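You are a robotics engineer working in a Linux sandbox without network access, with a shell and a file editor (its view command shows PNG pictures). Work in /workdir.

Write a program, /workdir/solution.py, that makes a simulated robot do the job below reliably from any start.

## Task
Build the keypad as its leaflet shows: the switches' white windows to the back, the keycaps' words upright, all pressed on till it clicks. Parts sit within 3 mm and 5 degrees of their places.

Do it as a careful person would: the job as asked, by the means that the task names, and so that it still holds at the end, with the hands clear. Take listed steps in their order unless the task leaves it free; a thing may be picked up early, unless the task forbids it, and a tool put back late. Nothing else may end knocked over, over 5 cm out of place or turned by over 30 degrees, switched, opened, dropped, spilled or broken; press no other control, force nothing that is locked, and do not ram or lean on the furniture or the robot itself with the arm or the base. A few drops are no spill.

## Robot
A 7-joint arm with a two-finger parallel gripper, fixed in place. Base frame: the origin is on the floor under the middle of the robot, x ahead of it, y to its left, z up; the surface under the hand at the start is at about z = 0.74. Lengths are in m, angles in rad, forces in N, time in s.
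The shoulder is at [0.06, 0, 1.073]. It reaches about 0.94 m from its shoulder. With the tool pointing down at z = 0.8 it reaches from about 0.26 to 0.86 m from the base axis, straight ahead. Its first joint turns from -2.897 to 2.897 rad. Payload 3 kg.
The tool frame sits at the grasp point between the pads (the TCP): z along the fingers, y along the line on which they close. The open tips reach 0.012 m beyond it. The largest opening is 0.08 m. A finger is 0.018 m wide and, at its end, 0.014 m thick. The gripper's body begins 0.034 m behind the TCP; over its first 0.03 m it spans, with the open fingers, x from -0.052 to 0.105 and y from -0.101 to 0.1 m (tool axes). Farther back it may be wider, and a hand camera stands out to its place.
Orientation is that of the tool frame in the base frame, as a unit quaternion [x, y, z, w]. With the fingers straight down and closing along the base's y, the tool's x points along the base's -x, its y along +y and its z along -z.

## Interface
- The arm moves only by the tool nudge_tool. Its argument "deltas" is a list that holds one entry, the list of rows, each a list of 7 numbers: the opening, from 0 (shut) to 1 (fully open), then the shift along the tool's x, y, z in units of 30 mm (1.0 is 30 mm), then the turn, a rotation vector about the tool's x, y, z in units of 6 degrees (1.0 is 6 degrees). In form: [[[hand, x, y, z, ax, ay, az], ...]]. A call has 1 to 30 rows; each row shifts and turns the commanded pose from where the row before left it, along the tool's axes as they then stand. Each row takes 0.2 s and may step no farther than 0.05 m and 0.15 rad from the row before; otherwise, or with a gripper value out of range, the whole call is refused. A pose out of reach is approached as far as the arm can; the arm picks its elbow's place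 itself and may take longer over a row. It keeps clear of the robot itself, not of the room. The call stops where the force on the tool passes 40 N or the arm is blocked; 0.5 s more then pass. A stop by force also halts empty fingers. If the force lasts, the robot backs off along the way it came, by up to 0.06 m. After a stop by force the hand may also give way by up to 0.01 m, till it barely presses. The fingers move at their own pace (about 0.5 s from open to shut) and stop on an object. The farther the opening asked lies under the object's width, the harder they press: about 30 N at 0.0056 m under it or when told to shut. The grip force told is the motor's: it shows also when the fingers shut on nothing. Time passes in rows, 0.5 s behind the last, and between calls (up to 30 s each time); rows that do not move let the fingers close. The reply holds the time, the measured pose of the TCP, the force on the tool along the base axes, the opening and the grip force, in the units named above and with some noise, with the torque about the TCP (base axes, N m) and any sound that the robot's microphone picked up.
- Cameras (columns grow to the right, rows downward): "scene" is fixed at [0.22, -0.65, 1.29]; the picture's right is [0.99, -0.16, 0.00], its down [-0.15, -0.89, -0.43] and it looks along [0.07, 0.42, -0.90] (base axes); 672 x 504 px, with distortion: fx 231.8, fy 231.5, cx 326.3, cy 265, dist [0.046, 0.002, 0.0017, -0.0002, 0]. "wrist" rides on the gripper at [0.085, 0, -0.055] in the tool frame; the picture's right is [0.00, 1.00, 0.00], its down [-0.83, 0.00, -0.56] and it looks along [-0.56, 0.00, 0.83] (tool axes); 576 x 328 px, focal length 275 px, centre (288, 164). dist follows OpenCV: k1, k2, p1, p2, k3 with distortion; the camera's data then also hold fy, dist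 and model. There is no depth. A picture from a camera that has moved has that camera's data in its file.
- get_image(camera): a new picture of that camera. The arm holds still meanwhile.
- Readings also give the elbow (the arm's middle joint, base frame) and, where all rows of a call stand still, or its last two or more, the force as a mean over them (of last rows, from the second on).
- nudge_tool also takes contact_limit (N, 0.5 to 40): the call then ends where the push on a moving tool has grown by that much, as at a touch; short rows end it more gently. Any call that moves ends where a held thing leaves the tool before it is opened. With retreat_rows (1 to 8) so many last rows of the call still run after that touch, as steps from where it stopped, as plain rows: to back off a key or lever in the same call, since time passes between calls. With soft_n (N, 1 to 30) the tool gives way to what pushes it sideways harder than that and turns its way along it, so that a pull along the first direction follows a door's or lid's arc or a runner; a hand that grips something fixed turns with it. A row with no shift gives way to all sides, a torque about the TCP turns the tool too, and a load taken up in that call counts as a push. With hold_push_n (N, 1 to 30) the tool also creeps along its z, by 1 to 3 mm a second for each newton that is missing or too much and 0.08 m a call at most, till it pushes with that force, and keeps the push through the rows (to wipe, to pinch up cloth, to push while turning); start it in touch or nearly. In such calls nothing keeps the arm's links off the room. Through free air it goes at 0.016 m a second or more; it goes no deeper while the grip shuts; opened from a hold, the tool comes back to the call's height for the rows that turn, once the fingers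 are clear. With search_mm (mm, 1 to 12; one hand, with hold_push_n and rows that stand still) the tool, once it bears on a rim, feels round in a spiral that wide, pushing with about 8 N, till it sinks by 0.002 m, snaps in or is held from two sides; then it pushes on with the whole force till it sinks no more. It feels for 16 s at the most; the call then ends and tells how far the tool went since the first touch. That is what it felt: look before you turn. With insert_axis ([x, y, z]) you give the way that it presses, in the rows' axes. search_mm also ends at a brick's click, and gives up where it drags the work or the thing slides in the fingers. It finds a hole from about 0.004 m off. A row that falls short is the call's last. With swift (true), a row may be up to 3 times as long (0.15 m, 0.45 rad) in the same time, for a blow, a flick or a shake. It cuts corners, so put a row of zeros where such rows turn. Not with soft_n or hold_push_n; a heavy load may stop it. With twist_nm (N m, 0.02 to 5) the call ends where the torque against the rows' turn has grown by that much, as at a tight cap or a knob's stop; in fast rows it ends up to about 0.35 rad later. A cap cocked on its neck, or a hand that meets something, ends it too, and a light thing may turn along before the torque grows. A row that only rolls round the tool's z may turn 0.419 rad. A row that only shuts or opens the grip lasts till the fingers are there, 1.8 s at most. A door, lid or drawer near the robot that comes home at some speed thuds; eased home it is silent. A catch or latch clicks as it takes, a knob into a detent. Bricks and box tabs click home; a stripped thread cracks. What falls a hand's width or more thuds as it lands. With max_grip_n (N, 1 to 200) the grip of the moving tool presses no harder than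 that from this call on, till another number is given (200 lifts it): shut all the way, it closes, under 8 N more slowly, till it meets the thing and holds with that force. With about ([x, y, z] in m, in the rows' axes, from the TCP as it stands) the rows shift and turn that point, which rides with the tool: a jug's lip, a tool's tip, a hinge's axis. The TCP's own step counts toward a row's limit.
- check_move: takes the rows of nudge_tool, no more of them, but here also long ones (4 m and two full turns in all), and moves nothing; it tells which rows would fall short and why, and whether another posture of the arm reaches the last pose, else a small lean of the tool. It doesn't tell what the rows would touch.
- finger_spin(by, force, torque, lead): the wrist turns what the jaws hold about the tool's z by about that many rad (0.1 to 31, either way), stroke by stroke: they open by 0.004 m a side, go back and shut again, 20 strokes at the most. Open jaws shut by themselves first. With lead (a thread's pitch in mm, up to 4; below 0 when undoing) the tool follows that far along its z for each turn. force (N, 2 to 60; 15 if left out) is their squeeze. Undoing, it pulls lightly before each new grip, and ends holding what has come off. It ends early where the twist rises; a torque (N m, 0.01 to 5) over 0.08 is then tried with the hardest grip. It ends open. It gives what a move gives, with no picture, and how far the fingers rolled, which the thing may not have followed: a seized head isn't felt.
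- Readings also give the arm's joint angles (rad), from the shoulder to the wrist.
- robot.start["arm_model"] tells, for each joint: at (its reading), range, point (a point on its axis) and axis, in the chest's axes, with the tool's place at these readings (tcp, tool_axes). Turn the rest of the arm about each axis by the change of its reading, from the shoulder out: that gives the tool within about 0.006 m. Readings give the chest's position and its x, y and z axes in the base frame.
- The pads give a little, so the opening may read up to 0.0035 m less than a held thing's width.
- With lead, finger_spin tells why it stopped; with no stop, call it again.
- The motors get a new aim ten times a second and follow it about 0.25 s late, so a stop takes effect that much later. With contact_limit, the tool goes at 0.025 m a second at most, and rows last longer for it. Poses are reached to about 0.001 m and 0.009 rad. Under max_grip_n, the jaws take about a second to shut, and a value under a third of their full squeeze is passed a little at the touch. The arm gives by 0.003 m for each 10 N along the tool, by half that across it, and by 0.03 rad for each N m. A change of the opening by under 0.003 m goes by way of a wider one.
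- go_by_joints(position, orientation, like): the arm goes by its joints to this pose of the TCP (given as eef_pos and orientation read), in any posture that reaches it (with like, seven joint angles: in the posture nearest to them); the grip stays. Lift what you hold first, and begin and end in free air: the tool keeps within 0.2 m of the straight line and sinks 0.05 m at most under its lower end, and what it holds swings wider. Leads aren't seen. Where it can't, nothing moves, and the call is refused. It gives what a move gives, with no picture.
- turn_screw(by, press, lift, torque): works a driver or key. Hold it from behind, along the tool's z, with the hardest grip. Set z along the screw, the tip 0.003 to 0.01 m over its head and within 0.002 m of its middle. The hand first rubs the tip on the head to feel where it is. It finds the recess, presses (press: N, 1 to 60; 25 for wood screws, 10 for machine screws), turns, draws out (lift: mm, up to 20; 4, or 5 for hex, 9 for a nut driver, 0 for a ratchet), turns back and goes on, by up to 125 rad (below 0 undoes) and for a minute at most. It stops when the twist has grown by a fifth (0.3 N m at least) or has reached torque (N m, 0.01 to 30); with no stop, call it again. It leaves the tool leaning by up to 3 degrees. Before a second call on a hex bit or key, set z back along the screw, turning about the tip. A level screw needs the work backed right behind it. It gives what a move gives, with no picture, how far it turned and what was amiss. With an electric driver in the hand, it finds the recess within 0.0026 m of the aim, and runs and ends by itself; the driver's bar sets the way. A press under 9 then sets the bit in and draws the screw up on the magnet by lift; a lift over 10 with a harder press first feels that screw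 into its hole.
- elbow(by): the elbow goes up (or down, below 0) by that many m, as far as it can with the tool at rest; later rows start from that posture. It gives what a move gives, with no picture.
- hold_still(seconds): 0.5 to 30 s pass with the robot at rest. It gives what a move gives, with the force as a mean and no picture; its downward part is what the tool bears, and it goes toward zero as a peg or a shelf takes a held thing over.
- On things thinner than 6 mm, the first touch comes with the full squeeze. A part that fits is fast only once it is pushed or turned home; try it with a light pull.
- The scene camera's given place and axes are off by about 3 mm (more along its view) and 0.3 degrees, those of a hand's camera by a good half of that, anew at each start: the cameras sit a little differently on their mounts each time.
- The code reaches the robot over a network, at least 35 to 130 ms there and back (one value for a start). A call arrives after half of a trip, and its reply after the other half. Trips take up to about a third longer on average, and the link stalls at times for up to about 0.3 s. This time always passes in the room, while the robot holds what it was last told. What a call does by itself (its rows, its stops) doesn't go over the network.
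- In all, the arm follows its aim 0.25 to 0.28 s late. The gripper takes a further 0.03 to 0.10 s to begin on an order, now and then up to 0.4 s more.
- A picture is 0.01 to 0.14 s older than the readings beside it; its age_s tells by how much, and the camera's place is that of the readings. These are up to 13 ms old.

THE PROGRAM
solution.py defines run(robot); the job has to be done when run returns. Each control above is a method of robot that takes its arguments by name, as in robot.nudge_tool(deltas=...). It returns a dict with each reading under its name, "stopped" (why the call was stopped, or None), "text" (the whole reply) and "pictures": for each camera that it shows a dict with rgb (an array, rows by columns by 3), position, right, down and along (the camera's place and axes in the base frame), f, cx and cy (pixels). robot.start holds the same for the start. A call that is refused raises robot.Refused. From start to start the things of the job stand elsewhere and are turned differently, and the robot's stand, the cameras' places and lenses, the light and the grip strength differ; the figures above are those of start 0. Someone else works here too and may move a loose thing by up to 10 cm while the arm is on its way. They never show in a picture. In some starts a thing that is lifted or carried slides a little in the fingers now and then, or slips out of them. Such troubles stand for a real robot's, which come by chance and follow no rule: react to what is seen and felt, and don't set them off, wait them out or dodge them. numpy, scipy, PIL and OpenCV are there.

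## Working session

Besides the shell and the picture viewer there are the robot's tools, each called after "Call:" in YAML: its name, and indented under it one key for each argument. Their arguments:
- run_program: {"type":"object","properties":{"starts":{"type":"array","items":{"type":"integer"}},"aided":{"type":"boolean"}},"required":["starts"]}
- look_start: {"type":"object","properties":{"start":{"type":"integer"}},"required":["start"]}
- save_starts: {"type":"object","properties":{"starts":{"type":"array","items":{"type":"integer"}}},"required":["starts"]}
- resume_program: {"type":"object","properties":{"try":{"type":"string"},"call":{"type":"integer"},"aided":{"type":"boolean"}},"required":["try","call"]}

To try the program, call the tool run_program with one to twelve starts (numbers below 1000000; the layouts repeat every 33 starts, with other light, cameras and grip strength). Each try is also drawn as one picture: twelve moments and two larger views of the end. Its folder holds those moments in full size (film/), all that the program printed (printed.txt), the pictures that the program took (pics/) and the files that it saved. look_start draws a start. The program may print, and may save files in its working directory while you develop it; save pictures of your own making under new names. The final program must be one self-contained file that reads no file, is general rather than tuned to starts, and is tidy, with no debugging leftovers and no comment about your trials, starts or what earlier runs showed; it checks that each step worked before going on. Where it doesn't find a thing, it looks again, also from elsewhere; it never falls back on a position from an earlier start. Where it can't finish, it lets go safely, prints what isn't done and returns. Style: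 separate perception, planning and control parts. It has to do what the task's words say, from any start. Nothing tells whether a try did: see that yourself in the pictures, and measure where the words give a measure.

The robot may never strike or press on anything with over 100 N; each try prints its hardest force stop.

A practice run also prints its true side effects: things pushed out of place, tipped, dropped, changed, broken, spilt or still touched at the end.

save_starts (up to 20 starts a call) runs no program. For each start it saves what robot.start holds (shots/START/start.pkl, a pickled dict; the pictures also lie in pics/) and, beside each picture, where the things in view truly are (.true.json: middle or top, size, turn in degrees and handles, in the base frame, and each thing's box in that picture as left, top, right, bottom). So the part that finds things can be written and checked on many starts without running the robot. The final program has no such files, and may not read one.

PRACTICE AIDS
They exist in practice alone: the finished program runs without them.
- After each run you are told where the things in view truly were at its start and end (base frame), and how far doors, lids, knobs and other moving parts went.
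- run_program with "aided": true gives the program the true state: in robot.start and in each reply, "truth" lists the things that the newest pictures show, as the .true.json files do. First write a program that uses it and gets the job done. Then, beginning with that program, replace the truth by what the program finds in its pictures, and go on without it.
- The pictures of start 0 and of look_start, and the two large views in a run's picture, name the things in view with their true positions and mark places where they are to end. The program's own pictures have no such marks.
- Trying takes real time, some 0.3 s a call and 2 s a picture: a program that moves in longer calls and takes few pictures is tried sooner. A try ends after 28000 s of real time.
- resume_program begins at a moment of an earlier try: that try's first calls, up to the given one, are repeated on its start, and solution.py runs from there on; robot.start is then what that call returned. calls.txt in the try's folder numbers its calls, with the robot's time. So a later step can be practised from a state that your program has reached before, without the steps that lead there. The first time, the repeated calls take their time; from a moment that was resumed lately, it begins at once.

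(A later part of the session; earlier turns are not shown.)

View /tmp/a.png

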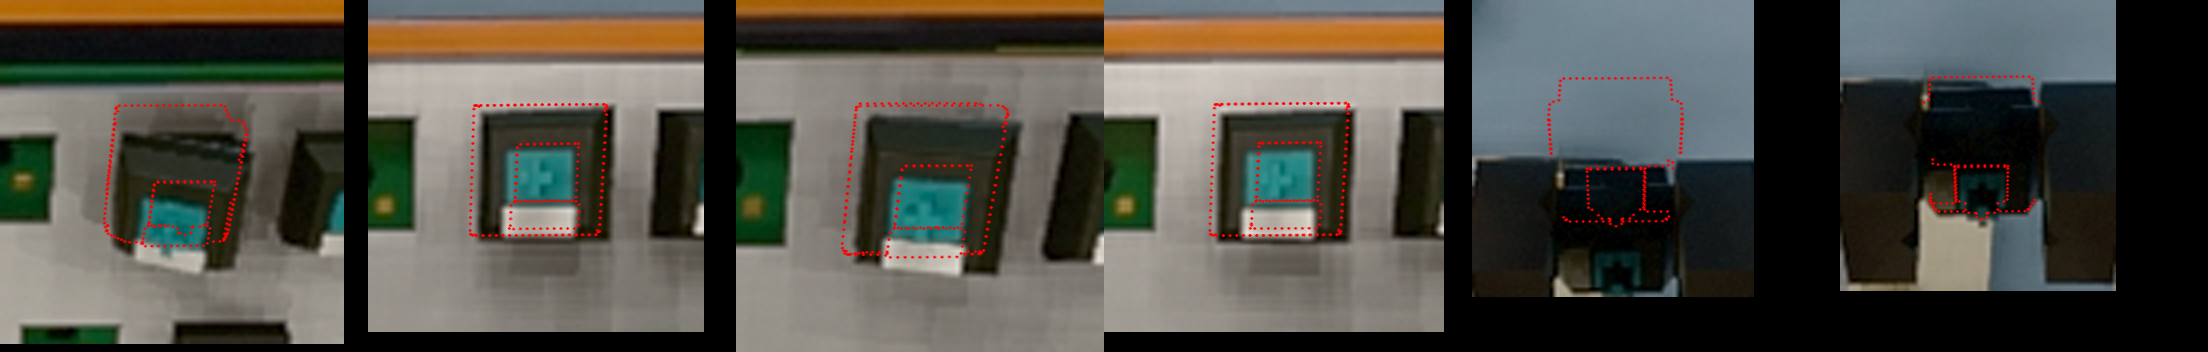

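```bash
cd /workdir; wc -l src/* dev/trace.py; cat src/60_job.py
```

```text
    21 src/00_head.py
   173 src/10_geom.py
   171 src/20_product.py
   202 src/30_see.py
    49 src/31_find.py
   237 src/32_parts.py
    93 src/40_kin.py
   246 src/41_plan.py
    57 src/42_place.py
   122 src/50_arm.py
   193 src/55_scout.py
   256 src/60_job.py
    78 dev/trace.py
  1898 total


@dataclass
class Held:
    kind: Kind
    hold: Hold
    grip: np.ndarray                  # the tool in the hold's frame

    @property
    def part(self):
        """The part's pose in the tool's frame."""
        return inverse(self.hold.frame @ self.grip)

    @property
    def corners(self):
        return apply(self.part, self.kind.shape.corners)


class Fitter:
    """Picks parts up, sets them down and presses them home."""

    PUSH, ROOM = 6.0, 6 * MM

    def __init__(self, arm, scout):
        self.arm, self.scout, self.kinematics = arm, scout, arm.kinematics
        self.held = None
        self.failed_grasps = []
        self.pressed_in_vain = False

    @property
    def place(self):
        return self.scout.place

    def carry(self, target):
        self.arm.travel(self.place.airspace(), target, self.held.corners)
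        self.check_grip()

    def check_grip(self):
        hold = self.held.hold
        if not (-2 if 4 * MM < hold.length < 20 * MM else -3.2) * MM < self.arm.width - hold.width < 0.8 * MM:
            raise Mishap(f"the fingers do not hold the {self.held.kind.name} as they should")

    def pick(self, sighting, grasp):
        arm, kind, pose = self.arm, sighting.kind, sighting.fit.pose
        up = unit(Z - grasp.tool[:3, 1] * grasp.tool[2, 1])
        arm.open_to(grasp.opening)
        arm.travel(self.place.airspace(), shifted(grasp.tool, 28 * MM * up))
        view = arm.picture()
        again = fit_shape(kind.shape, pose, [view], (3, 2, 1.5), np.repeat([0.5 * MM, 0.02], 3))
        if again.score < 0.3 or np.linalg.norm(again.pose[:3, 3] - pose[:3, 3]) > 1.5 * MM:
            raise Mishap(f"the {kind.name} is no longer as it was seen")
        freedom = LEVEL if tilt_of(pose) < 0.01 * DEG else RIGID
        pose, seen = fit_shape(kind.shape, pose, [*sighting.views, view], (2, 1.5), freedom).pose, pose
        tool = pose @ inverse(seen) @ grasp.tool
        self.failed_grasps.append(tool)
        arm.through([shifted(tool, 20 * MM * up)], rest=1)
        if not arm.feel_to(tool, 3) and np.linalg.norm(arm.pose[:3, 3] - tool[:3, 3]) > 1 * MM:
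            raise Mishap(f"the fingers met something beside the {kind.name}")
        arm.settle(tool, 0.5 * MM, 3)
        arm.set_opening(0, max_grip_n=20 if kind.small else 30)
        off = (inverse(pose @ grasp.hold.frame) @ arm.pose)[:3, 3] - (inverse(pose @ grasp.hold.frame) @ tool)[:3, 3]
        self.held = Held(kind, grasp.hold, shifted(grasp.grip, off * (1, 0, 1)))
        self.check_grip()
        arm.move_by(25 * MM * up, 6 * MM)
        self.check_grip()
        self.failed_grasps.clear()
        self.pressed_in_vain = False

    def let_go(self):
        self.arm.set_opening(self.arm.width + self.ROOM)
        self.held = None
        self.arm.move_by(25 * MM * Z, 6 * MM)

    def set_down(self):
        arm, held = self.arm, self.held
        tool = plan_set_down(self.kinematics, self.place.obstacles(), held.kind, held.hold, held.grip)
        if tool is None:
            raise Mishap(f"there is no free place for the {held.kind.name}")
        arm.travel(self.place.airspace(), shifted(tool, 12 * MM * Z), held.corners)
        spare = apply(tool, hand_points(held.hold.width))[:, 2].min() - BENCH - 0.8 * MM
        arm.feel_to(shifted(tool, -min(spare, 3 * MM) * Z), 2)
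        self.scout.expect(held.kind, (arm.pose @ held.part)[:3, 3])
        self.let_go()

    def drag(self, sighting):
        arm, kind, pose = self.arm, sighting.kind, sighting.fit.pose
        way = plan_drag(self.kinematics, self.place.obstacles(LOW_CLUTTER), kind, pose)
        if way is None:
            raise Mishap(f"the fingers cannot get at the {kind.name}")
        start, end = way
        arm.open_to(0)
        arm.travel(self.place.airspace(), shifted(start, 10 * MM * Z))
        arm.feel_to(shifted(start, -3 * MM * Z), 2)
        arm.move_by(end[:3, 3] - start[:3, 3], 2 * MM, hold_push_n=3 if kind.small else 6)
        arm.move_by(25 * MM * Z, 6 * MM)
        self.scout.expect(kind, pose[:3, 3] + end[:3, 3] - start[:3, 3])
        self.failed_grasps.clear()

    def regard_held(self, view):
        """Brings the grip up to date; returns whether the part still sits fit for mounting."""
        held = self.held
        freedom = np.array([1, 1e-3, 1e-5, 1e-3, 1e-3, 1e-3] if held.kind.small else [1, 3e-4, 1, 0.01, 1, 2e-3])
        frame = view.tool @ inverse(held.grip)
        fit = fit_shape(held.kind.shape, frame, [view], (4, 3, 2, 1.5), freedom)
        if held.kind.small:
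            return fit.score > 0.25 and abs(step_between(frame, fit.pose)[0]) < 3 * MM
        held.grip = inverse(fit.pose) @ view.tool
        return fit.score > 0.4

    def insert(self, step):
        """Takes the held part to its seat and puts it in; returns False if it has to be taken anew."""
        arm, place, held, kind = self.arm, self.place, self.held, step.kind
        seated = place.seat(step) @ held.grip
        self.carry(plan_last_look(place.keypad, seated, kind.small))
        view = arm.picture()
        if not self.scout.follow_keypad([view], place.done, 0 if kind.small else 2.5 * MM, [(kind.shape, view.tool @ held.part)]):
            raise Mishap("the keypad is no longer where it was")
        if not self.regard_held(view):
            return False
        seated = place.seat(step) @ held.grip
        self.carry(shifted(seated, (kind.entry + 6 * MM) * Z))
        arm.through([shifted(seated, (kind.entry + 1.5 * MM) * Z)], 2 * MM, rest=2)
        arm.settle(shifted(seated, (kind.entry + 1.5 * MM) * Z), 0.6 * MM, 3)
        arm.steps([STILL] * 3)
        arm.sounds, unloaded = "", arm.force
        entered = lambda: arm.clicked or arm.pose[2, 3] - seated[2, 3] < max(kind.entry - 2.2 * MM, 1 * MM)
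        self.creep(seated, unloaded, 3.0, entered)
        if not entered():
            arm.steps([STILL] * 3, hold_push_n=self.PUSH, search_mm=3)
        if not entered():
            arm.move_by(20 * MM * Z)
            return False
        self.creep(seated, unloaded, self.PUSH, lambda: arm.clicked)
        self.let_go()
        return True

    def creep(self, seated, unloaded, push, done):
        """Lowers the held part in small steps, giving way to side forces, till it bears with a push or is done."""
        arm = self.arm
        for _ in range(25):
            left, force = arm.pose[2, 3] - seated[2, 3], arm.force - unloaded
            if done() or force[2] > push or left < -2.5 * MM:
                return
            sideways = force * (1, 1, 0) * 0.15 * MM * ramp(np.hypot(*force[:2]), 0.7, 1.5)
            down = np.clip((push + 1 - force[2]) * 0.25 * MM, 0.4 * MM, 1.5 * MM if left > 3 * MM else 0.8 * MM)
            arm.move_by(sideways - down * Z, rest=2)

    def press(self, step):
        """Presses on a part in its seat with the shut fingertips."""
        arm, seat = self.arm, self.place.seat(step)
        tools = np.array([seat @ pose_of(step.kind.crown + TIP * Z, tool_down(facing)) for facing in (0, np.pi)])
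        tool = tools[self.kinematics.solve(tools)[1].argmax()]
        arm.open_to(0)
        arm.travel(self.place.airspace(), shifted(tool, 12 * MM * Z))
        arm.feel_to(shifted(tool, -3 * MM * Z), 2)
        arm.steps([STILL] * 8, hold_push_n=1.5 * self.PUSH)
        arm.move_by(25 * MM * Z, 6 * MM)

    def secure(self, step):
        """Makes sure that the part just put in is home, and presses it if it has not clicked or stands proud."""
        count = self.place.done + 1
        rise = self.scout.inspect([step], count)[0]
        if rise < 6 * MM and (rise > SEAT_PLAY or not self.arm.clicked and step.kind is not BOARD_KIND):
            self.press(step)
            rise = self.scout.inspect([step], count)[0]
            self.pressed_in_vain = rise > SEAT_PLAY
        if rise > (3 * MM if self.arm.clicked else SEAT_PLAY):
            raise Mishap(f"the {step.kind.name} does not show in its seat")
        self.pressed_in_vain = False
        self.scout.note_progress()

    def choose_grasp(self, step, pose):
        grasps = (plan_grasp(self.kinematics, self.place.obstacles(clutter), step.kind, pose, self.place.seat(step), self.failed_grasps)
                  for clutter in (CLUTTER_HEIGHT, LOW_CLUTTER))
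        return next(filter(None, grasps), None)

    def mount(self, step):
        """Finds a part, takes it anew till it is held the right way, and puts it in its seat."""
        for _ in range(8):
            sighting = self.scout.find(step.kind)
            if self.place.is_in_seat(step, sighting.fit.pose) and not self.pressed_in_vain:
                self.arm.sounds = ""
                return self.secure(step)
            grasp = self.choose_grasp(step, sighting.fit.pose)
            if grasp is None:
                self.drag(sighting)
                continue
            self.pick(sighting, grasp)
            if grasp.mounts and self.insert(step):
                return self.secure(step)
            self.set_down()
        raise Mishap(f"the {step.kind.name} does not come to lie right")

    def finish(self):
        """Checks the keycaps and knobs once more, and presses those that stand proud."""
        topmost = [step for step in STEPS if step.kind.word or step.kind is KNOB_KIND]
        amiss = [(step, rise) for step, rise in zip(topmost, self.scout.inspect(topmost, len(STEPS))) if rise > 3 * MM]
        for step, rise in amiss:
            if rise < 6 * MM:
                self.press(step)
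        if amiss:
            raise Mishap("not seen in place: " + ", ".join(step.name for step, _ in amiss))

    def empty_hand(self):
        """Gets the hand empty and clear after a mishap."""
        arm = self.arm
        arm.steps([STILL] * 4)
        if self.held and arm.width > 3 * MM and arm.pose[2, 3] > BENCH + 0.04:
            with suppress(Mishap):
                return self.set_down()
            if arm.width > 3 * MM:
                arm.feel_to(shifted(arm.pose, (BENCH + TIP - arm.pose[2, 3]) * Z), 2)
        if self.held:
            self.let_go()
        else:
            arm.move_by(25 * MM * Z, 6 * MM)


# ======================================================================================
# The job
# ======================================================================================

def attempt(action, fitter, tries):
    """Does something, with a fresh look round after each mishap; returns whether it came off."""
    for again in range(tries):
        try:
            if again and fitter.scout.tidy:
                fitter.scout.survey()
            action()
            return True
        except Mishap as mishap:
            print(f"Trouble: {mishap}.")
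            with suppress(Mishap):
                fitter.empty_hand()
    return False


def assemble(fitter):
    """Goes through the steps; returns the names of what is not done."""
    scout = fitter.scout
    if not attempt(scout.get_bearings, fitter, 4):
        return [step.name for step in STEPS]
    for index, step in enumerate(STEPS):
        if not attempt(partial(fitter.mount, step), fitter, 10):
            return [step.name for step in STEPS[index:]]
        if not step.kind.small:
            attempt(scout.survey, fitter, 2)
    return [] if attempt(fitter.finish, fitter, 2) else ["the last check"]


def run(robot):
    arm = Arm(robot)
    left = assemble(Fitter(arm, Scout(arm)))
    with suppress(Mishap):
        arm.move_by(0.06 * Z, 0.03)
    print("Not done: " + ", ".join(left) if left else "The keypad is built.")
```

```bash
cd /workdir; cat src/55_scout.py src/50_arm.py
```

```text
@dataclass
class Sighting:
    kind: Kind
    fit: Fit
    views: list


class Scout:
    """Takes the camera round to find the keypad and the parts."""

    SURVEY = [(0.17, -0.26, 15), (-0.04, -0.26, 15), (-0.24, -0.24, 15), (-0.24, -0.02, 0), (-0.04, -0.02, 0), (0.17, -0.02, 0)]
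    AROUND_KEYPAD = [(90, 10, 0.17, 25), (0, 34, 0.15, 0), (90, 40, 0.13, 0), (180, 34, 0.15, 0), (180, 10, 0.17, 25)]
    AT_KEYPAD = [(90, 38, 0.125, 0), (90, 8, 0.15, 20), (90, 22, 0.135, 0)]

    def __init__(self, arm):
        self.arm, self.kinematics = arm, arm.kinematics
        self.place = None
        self.overview, self.close_ups, self.leads = [], [], {}
        self.latest = self.tidy = None        # the keypad's pose and views of it: the newest, and those of the last finished step
        self.other_ways = itertools.cycle([(0.1, -0.08, 60), (-0.12, 0.05, 120), (0, 0.05, 90)])

    def look_from(self, pose):
        self.arm.straighten(self.place.airspace())
        self.arm.open_to(FULL_OPENING)
        self.arm.travel(self.place.airspace(), pose)
        return self.arm.picture()

    def look_at(self, target, facing, slant, height, pitch=0.0):
        """A view of a target from as near to a facing (against the keypad's x) as the arm manages; all angles in degrees."""
        facings = heading(self.place.keypad[:3, 0]) + (facing + np.array([0, 15, -15, 30, -30, 50, -50, 75, -75])) * DEG
        poses = np.array([viewpoint(target, facing, slant * DEG, height, pitch * DEG) for facing in facings])
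        good = self.kinematics.solve(poses)[1] & (self.place.airspace().gaps(poses, hand_points(FULL_OPENING)) > 0)
        return [self.look_from(poses[good.argmax()])] if good.any() else []

    def seek_keypad(self, shape):
        """Sweeps the bench from high above till the keypad shows."""
        bearing, best = self.kinematics.polar(self.arm.pose)[0], Fit(np.eye(4))
        for distance, height in ((0.42, 1.02), (0.34, 1.02), (0.52, 1.06)):
            for trial in sorted(np.arange(-60, 61, 30) * DEG, key=lambda trial: abs(trial - 0.6 * bearing)):
                self.arm.through(self.kinematics.sweep(self.arm.pose, self.kinematics.from_polar(trial, distance, height, 0, 0, 0)), rest=3)
                fit = find_base(self.arm.picture(), shape)
                if fit.score > best.score and np.hypot(*fit.pose[:2, 3]) < 0.85:
                    best = fit
                if best.score > 0.62:
                    return best.pose
            if best.score > 0.5:
                return best.pose
        raise Mishap("the keypad's base is not to be seen")

    def look_over(self, right=0.0, back=0.0, facing=90):
        """Takes a new overview of the bench."""
        self.overview = [view for x, y, pitch in self.SURVEY
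                         for view in self.look_at(apply(self.place.frame, (x + right, y + back, 0)), facing, 0, 0.29, pitch)]
        self.leads = {}

    def look_at_keypad(self, specs):
        return [view for spec in specs for view in self.look_at(self.place.keypad[:3, 3], *spec)]

    def get_bearings(self):
        """Finds the base, calibrates the camera on it and surveys the bench."""
        camera = self.arm.camera
        camera.mount = GIVEN_MOUNT
        self.place = Workplace(self.seek_keypad(BASE))
        views = self.look_at_keypad(self.AROUND_KEYPAD)
        fit = refind(BASE, self.place.keypad, views, np.repeat([2 * MM, 3e-3], 3)) if views else Fit(None)
        if fit.score < 0.55:
            raise Mishap("the base does not show where it was seen")
        place = self.place = Workplace(fit.pose)
        self.look_over()
        camera.grey = np.median([np.median(view.rgb[60:200], (0, 1)) for view in self.overview[:3]], 0) / BENCH_TINT
        place.note_floor(self.overview, place.bounds, 0)
        place.note_tall(find_leaflet(self.overview[3:], place.frame))
        self.take_stock()
        self.tidy = self.latest

    def take_stock(self):
        """Checks where the keypad is, and marks what is known in the newest views."""
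        place = self.place
        views = self.look_at_keypad(self.AT_KEYPAD[:2])
        if not self.follow_keypad(views, place.done):
            self.regain_keypad(views)
            views = self.look_at_keypad(self.AT_KEYPAD[:2])
        for view in self.overview:
            view.ignored = view.covered(place.fixtures)
        self.latest, self.close_ups = (place.keypad, views), []
        if self.tidy:
            for view, earlier in zip(views, self.tidy[1]):
                view.ignored = ~changes(view, place.keypad, earlier, self.tidy[0])
                self.close_ups.append(view)

    def survey(self, *way):
        self.look_over(*way)
        self.take_stock()
        self.place.note_floor(self.overview, self.place.bounds, 0)

    def note_progress(self):
        self.place.done += 1
        self.tidy, self.close_ups = self.latest, []

    def follow_keypad(self, views, count, least_change=0.0, hiding=()):
        """Brings the pose of the keypad, so many steps on, up to date; returns whether the views show it."""
        place = self.place
        if not views:
            return False
        fit = fit_shape(keypad_shape(count), place.keypad, views, (6, 4, 3, 2, 1.5), ON_LEVEL, hiding=hiding)
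        if fit.score > 0.4 and np.linalg.norm(step_between(place.keypad, fit.pose)[[0, 1, 5]] * (1, 1, 0.07)) > least_change:
            place.keypad = fit.pose
        return fit.score > 0.4

    def regain_keypad(self, views):
        """Finds the keypad again if it has been moved; if it is only covered, its pose stays."""
        place, shape = self.place, keypad_shape(self.place.done)
        rough = [fit for fit in (find_base(view, shape) for view in views + self.overview)
                 if fit.score > 0.3 and np.linalg.norm(fit.pose[:3, 3] - place.keypad[:3, 3]) < 0.2]
        for pose in [fit.pose for fit in sorted(rough, key=lambda fit: -fit.score)[:3]] + [place.keypad]:
            views = self.look_at(pose[:3, 3], *self.AT_KEYPAD[2])
            fit = refind(shape, pose, views) if views else Fit(pose)
            if fit.score > 0.48:
                place.keypad = fit.pose
                return

    def inspect(self, steps, count):
        """Looks at the keypad, so many steps on, from more sides if in doubt; returns how far some steps' parts are from home."""
        views, rises = [], np.full(len(steps), np.inf)
        for specs in (self.AT_KEYPAD[:2], self.AT_KEYPAD[2:]):
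            views += self.look_at_keypad(specs)
            if self.follow_keypad(views, count):
                rises = np.abs([rise_of(step, self.place.keypad, count, views) for step in steps])
                if (rises < SEAT_PLAY).all():
                    break
        self.latest = self.place.keypad, views
        return rises

    def leads_for(self, kind):
        """The places, likeliest first, at which the last survey showed something like a part of this kind."""
        if kind not in self.leads:
            grid = level_grid(self.place.frame, (-0.56, 0.4), (-0.34, 0.4), kind.radius / 5)
            found = spots(kind, self.overview, grid, np.array([6, 11, 16]) * MM)
            aside = lambda spot: ramp(apply(inverse(self.place.frame), spot)[0], 0.27, 0.31)
            ranked = sorted(((strength - 0.2 * aside(spot), spot) for strength, spot in found), key=lambda pair: -pair[0])
            self.leads[kind] = [spot for strength, spot in ranked[:sum(step.kind is kind for step in STEPS) + 3] if strength > 0.1]
        return self.leads[kind]

    def examine(self, kind, lead, close_ups=()):
        """Looks closely at a place from several sides, adding to close-ups of the keypad; a sighting if such a part lies there."""
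        place, views, reach = self.place, list(close_ups), (3.5 if kind.small else 2.6) * kind.radius
        for last in (False, False, False, True)[bool(views):]:
            pose = plan_view(self.kinematics, place.airspace(), lead, kind.small, [heading(-view.tool[:3, 0]) for view in views])
            if pose is None:
                return None
            view = self.look_from(pose)
            view.ignored = view.covered(place.fixtures) & ~view.covered([(kind.envelope, pose_of(lead))] if close_ups else [])
            views.append(view)
            grid = level_grid(pose_of((*lead[:2], BENCH)), (-reach, reach), (-reach, reach), kind.radius / 10)
            rises = lead[2] - BENCH + (np.arange(-12, 13, 2) * MM if len(views) > 1 else np.zeros(1))
            near = [(strength - 0.1 * np.hypot(*(spot - lead)[:2]) / kind.radius, spot)
                    for strength, spot in spots(kind, views, grid, np.maximum(rises, 4 * MM))]
            if not near:
                return None
            lead = max(near, key=lambda pair: pair[0])[1]
            if len(views) > 1:
                fit = locate(kind, views, lead, place.fixtures[:1])
                belief = -1 if place.is_fitted(fit.pose) else conviction(kind, fit, views)
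                if belief > 1 or belief > 0.6 and last:
                    place.note_floor(views, fit.pose[:3, 3], kind.radius + 0.06, [(kind.shape, fit.pose)])
                    return Sighting(kind, fit, views)
                if belief < 0:
                    return None
        return None

    def find_stray(self, kind):
        """A sighting of a part that has come to lie on or by the keypad since the last step was done."""
        views, self.close_ups = self.close_ups, []
        grid = level_grid(pose_of((*self.place.keypad[:2, 3], BENCH), self.place.keypad[:3, :3]), (-0.12, 0.12), (-0.07, 0.07), kind.radius / 10)
        sightings = (self.examine(kind, lead, views) for _, lead in spots(kind, views, grid, np.arange(6, 58, 3) * MM)[:2])
        return next(filter(None, sightings), None)

    def find(self, kind):
        """Follows the leads, and surveys the bench from elsewhere when they run out."""
        for again in range(3):
            if again:
                self.survey(*next(self.other_ways))
            sighting, leads = self.find_stray(kind), self.leads_for(kind)
            while leads and not sighting:
                sighting = self.examine(kind, leads.pop(0))
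            if sighting:
                return sighting
        raise Mishap(f"no {kind.name} is to be seen")

    def expect(self, kind, place):
        self.leads_for(kind).insert(0, place)


# ======================================================================================
# Control
# ======================================================================================

class Mishap(Exception):
    """Something did not go as planned; the step may be tried again."""


STILL = np.zeros(6)


class Arm:
    """Moves the tool and keeps the newest readings."""

    ROW_SHIFT, ROW_TURN, ROWS = 0.03, 6 * DEG, 30

    def __init__(self, robot):
        self.robot = robot
        self.kinematics = Kinematics(robot.start)
        self.camera = Camera()
        self.hand = 1.0
        self.sounds = ""
        self.take(robot.start)
        self.aim = self.pose              # the commanded pose, round which friction scatters the true one

    def call(self, control, **arguments):
        try:
            return getattr(self.robot, control)(**arguments)
        except self.robot.Refused as refusal:
            raise Mishap(f"the robot refused a call ({refusal})") from None

    def take(self, reply):
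        self.pose = pose_of(reply["eef_pos"], Rotation.from_quat(reply["orientation"]).as_matrix())
        self.joints, self.width = np.array(reply["joint angles"]), reply["width"]
        self.force = np.array(reply.get("mean force", reply["force"]))
        self.sounds += str(reply.get("heard", ""))
        return reply

    @property
    def clicked(self):
        """Whether something has snapped home since the sounds were cleared, and not come off again."""
        return self.sounds.rfind("snap") > self.sounds.rfind("pop")

    def steps(self, steps, **options):
        """Makes steps in the tool's own axes; returns whether none was stopped."""
        for first in range(0, len(steps), self.ROWS):
            chunk = np.array(steps[first:first + self.ROWS])
            rows = np.c_[np.full(len(chunk), self.hand), chunk[:, :3] / self.ROW_SHIFT, chunk[:, 3:] / self.ROW_TURN]
            stopped = self.take(self.call("nudge_tool", deltas=[rows.tolist()], **options))["stopped"]
            self.aim = self.pose if stopped or "hold_push_n" in options else reduce(stepped, chunk, self.aim)
            if stopped:
                return False
            if np.linalg.norm(self.force) < 1.5:
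                lag = step_between(self.aim, self.pose)
                self.aim = stepped(self.aim, lag * (0.2 + 0.8 * ramp(np.linalg.norm(lag[:3]), 1.3 * MM, 2.5 * MM)))
        return True

    def through(self, poses, stride=0.04, swing=0.13, rest=0, **options):
        """Goes in straight lines through poses, with one stride or one for each, then stands still for some rows."""
        steps, last = [], self.aim
        for pose, longest in zip(poses, np.broadcast_to(stride, len(poses))):
            whole = step_between(last, pose)
            count = int(max(np.linalg.norm(whole[:3]) / longest, np.linalg.norm(whole[3:]) / swing)) + 1
            path = [stepped(last, whole * k / count) for k in range(count + 1)]
            steps += [step_between(*pair) for pair in itertools.pairwise(path)]
            last = pose
        return self.steps(steps + [STILL] * rest, **options)

    def settle(self, pose, within=0.4 * MM, tries=5):
        """Corrects the last fraction of a millimetre."""
        for _ in range(tries):
            error = step_between(self.pose, pose)
            if np.abs(error[:3]).max() < within and np.abs(error[3:]).max() < within / 0.06:
                break
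            self.through([pose], rest=1)

    def travel(self, relief, target, load=np.zeros((0, 3))):
        """Goes to a pose by a route that keeps the hand and its load clear of the relief."""
        points = np.vstack([hand_points(max(self.width, self.hand * FULL_OPENING)), load])
        route = plan_route(self.kinematics, relief, self.pose, target, points)
        if route is None:
            raise Mishap("there is no free way for the arm")
        if not self.through(route, rest=2):
            raise Mishap("the arm was stopped on its way")
        self.settle(target, 3 * MM, 2)
        if np.linalg.norm(self.pose[:3, 3] - target[:3, 3]) > 6 * MM:
            raise Mishap("the arm fell short")

    def straighten(self, relief):
        """Swings the elbow back upright where it has drifted aside and there is room to do so."""
        pose = plan_straightening(self.kinematics, relief, self.pose, self.joints) if abs(self.joints[2]) > 0.55 else None
        if pose is not None:
            with suppress(Mishap):
                self.take(self.call("go_by_joints", position=pose[:3, 3].tolist(), like=self.kinematics.solve(pose)[0][0].tolist(),
                                    orientation=Rotation.from_matrix(pose[:3, :3]).as_quat().tolist()))
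                self.aim = self.pose

    def feel_to(self, pose, limit):
        """Goes slowly towards a pose, slowest at the end; returns whether it got there without meeting anything."""
        while True:
            left = np.linalg.norm(self.pose[:3, 3] - pose[:3, 3])
            brink = shifted(pose, (self.aim - pose)[:3, 3] * 6 * MM / max(left, 6 * MM))
            if self.through([brink, pose], (2.5 * MM, 1.05 * MM), contact_limit=limit):
                return True
            if np.linalg.norm(self.pose[:3, 3] - pose[:3, 3]) > left - 1 * MM or np.linalg.norm(self.force) > limit:
                return False

    def move_by(self, offset, stride=0.01, **options):
        return self.through([shifted(self.aim, offset)], stride, **options)

    def open_to(self, opening):
        """Sets the opening that the fingers take on with the next move."""
        self.hand = float(np.clip(opening / FULL_OPENING, 0, 1))

    def set_opening(self, opening, **options):
        self.open_to(opening)
        self.steps([STILL], **options)

    def picture(self):
        return View(self.call("get_image", camera="wrist")["pictures"]["wrist"], self.width, self.camera)
```

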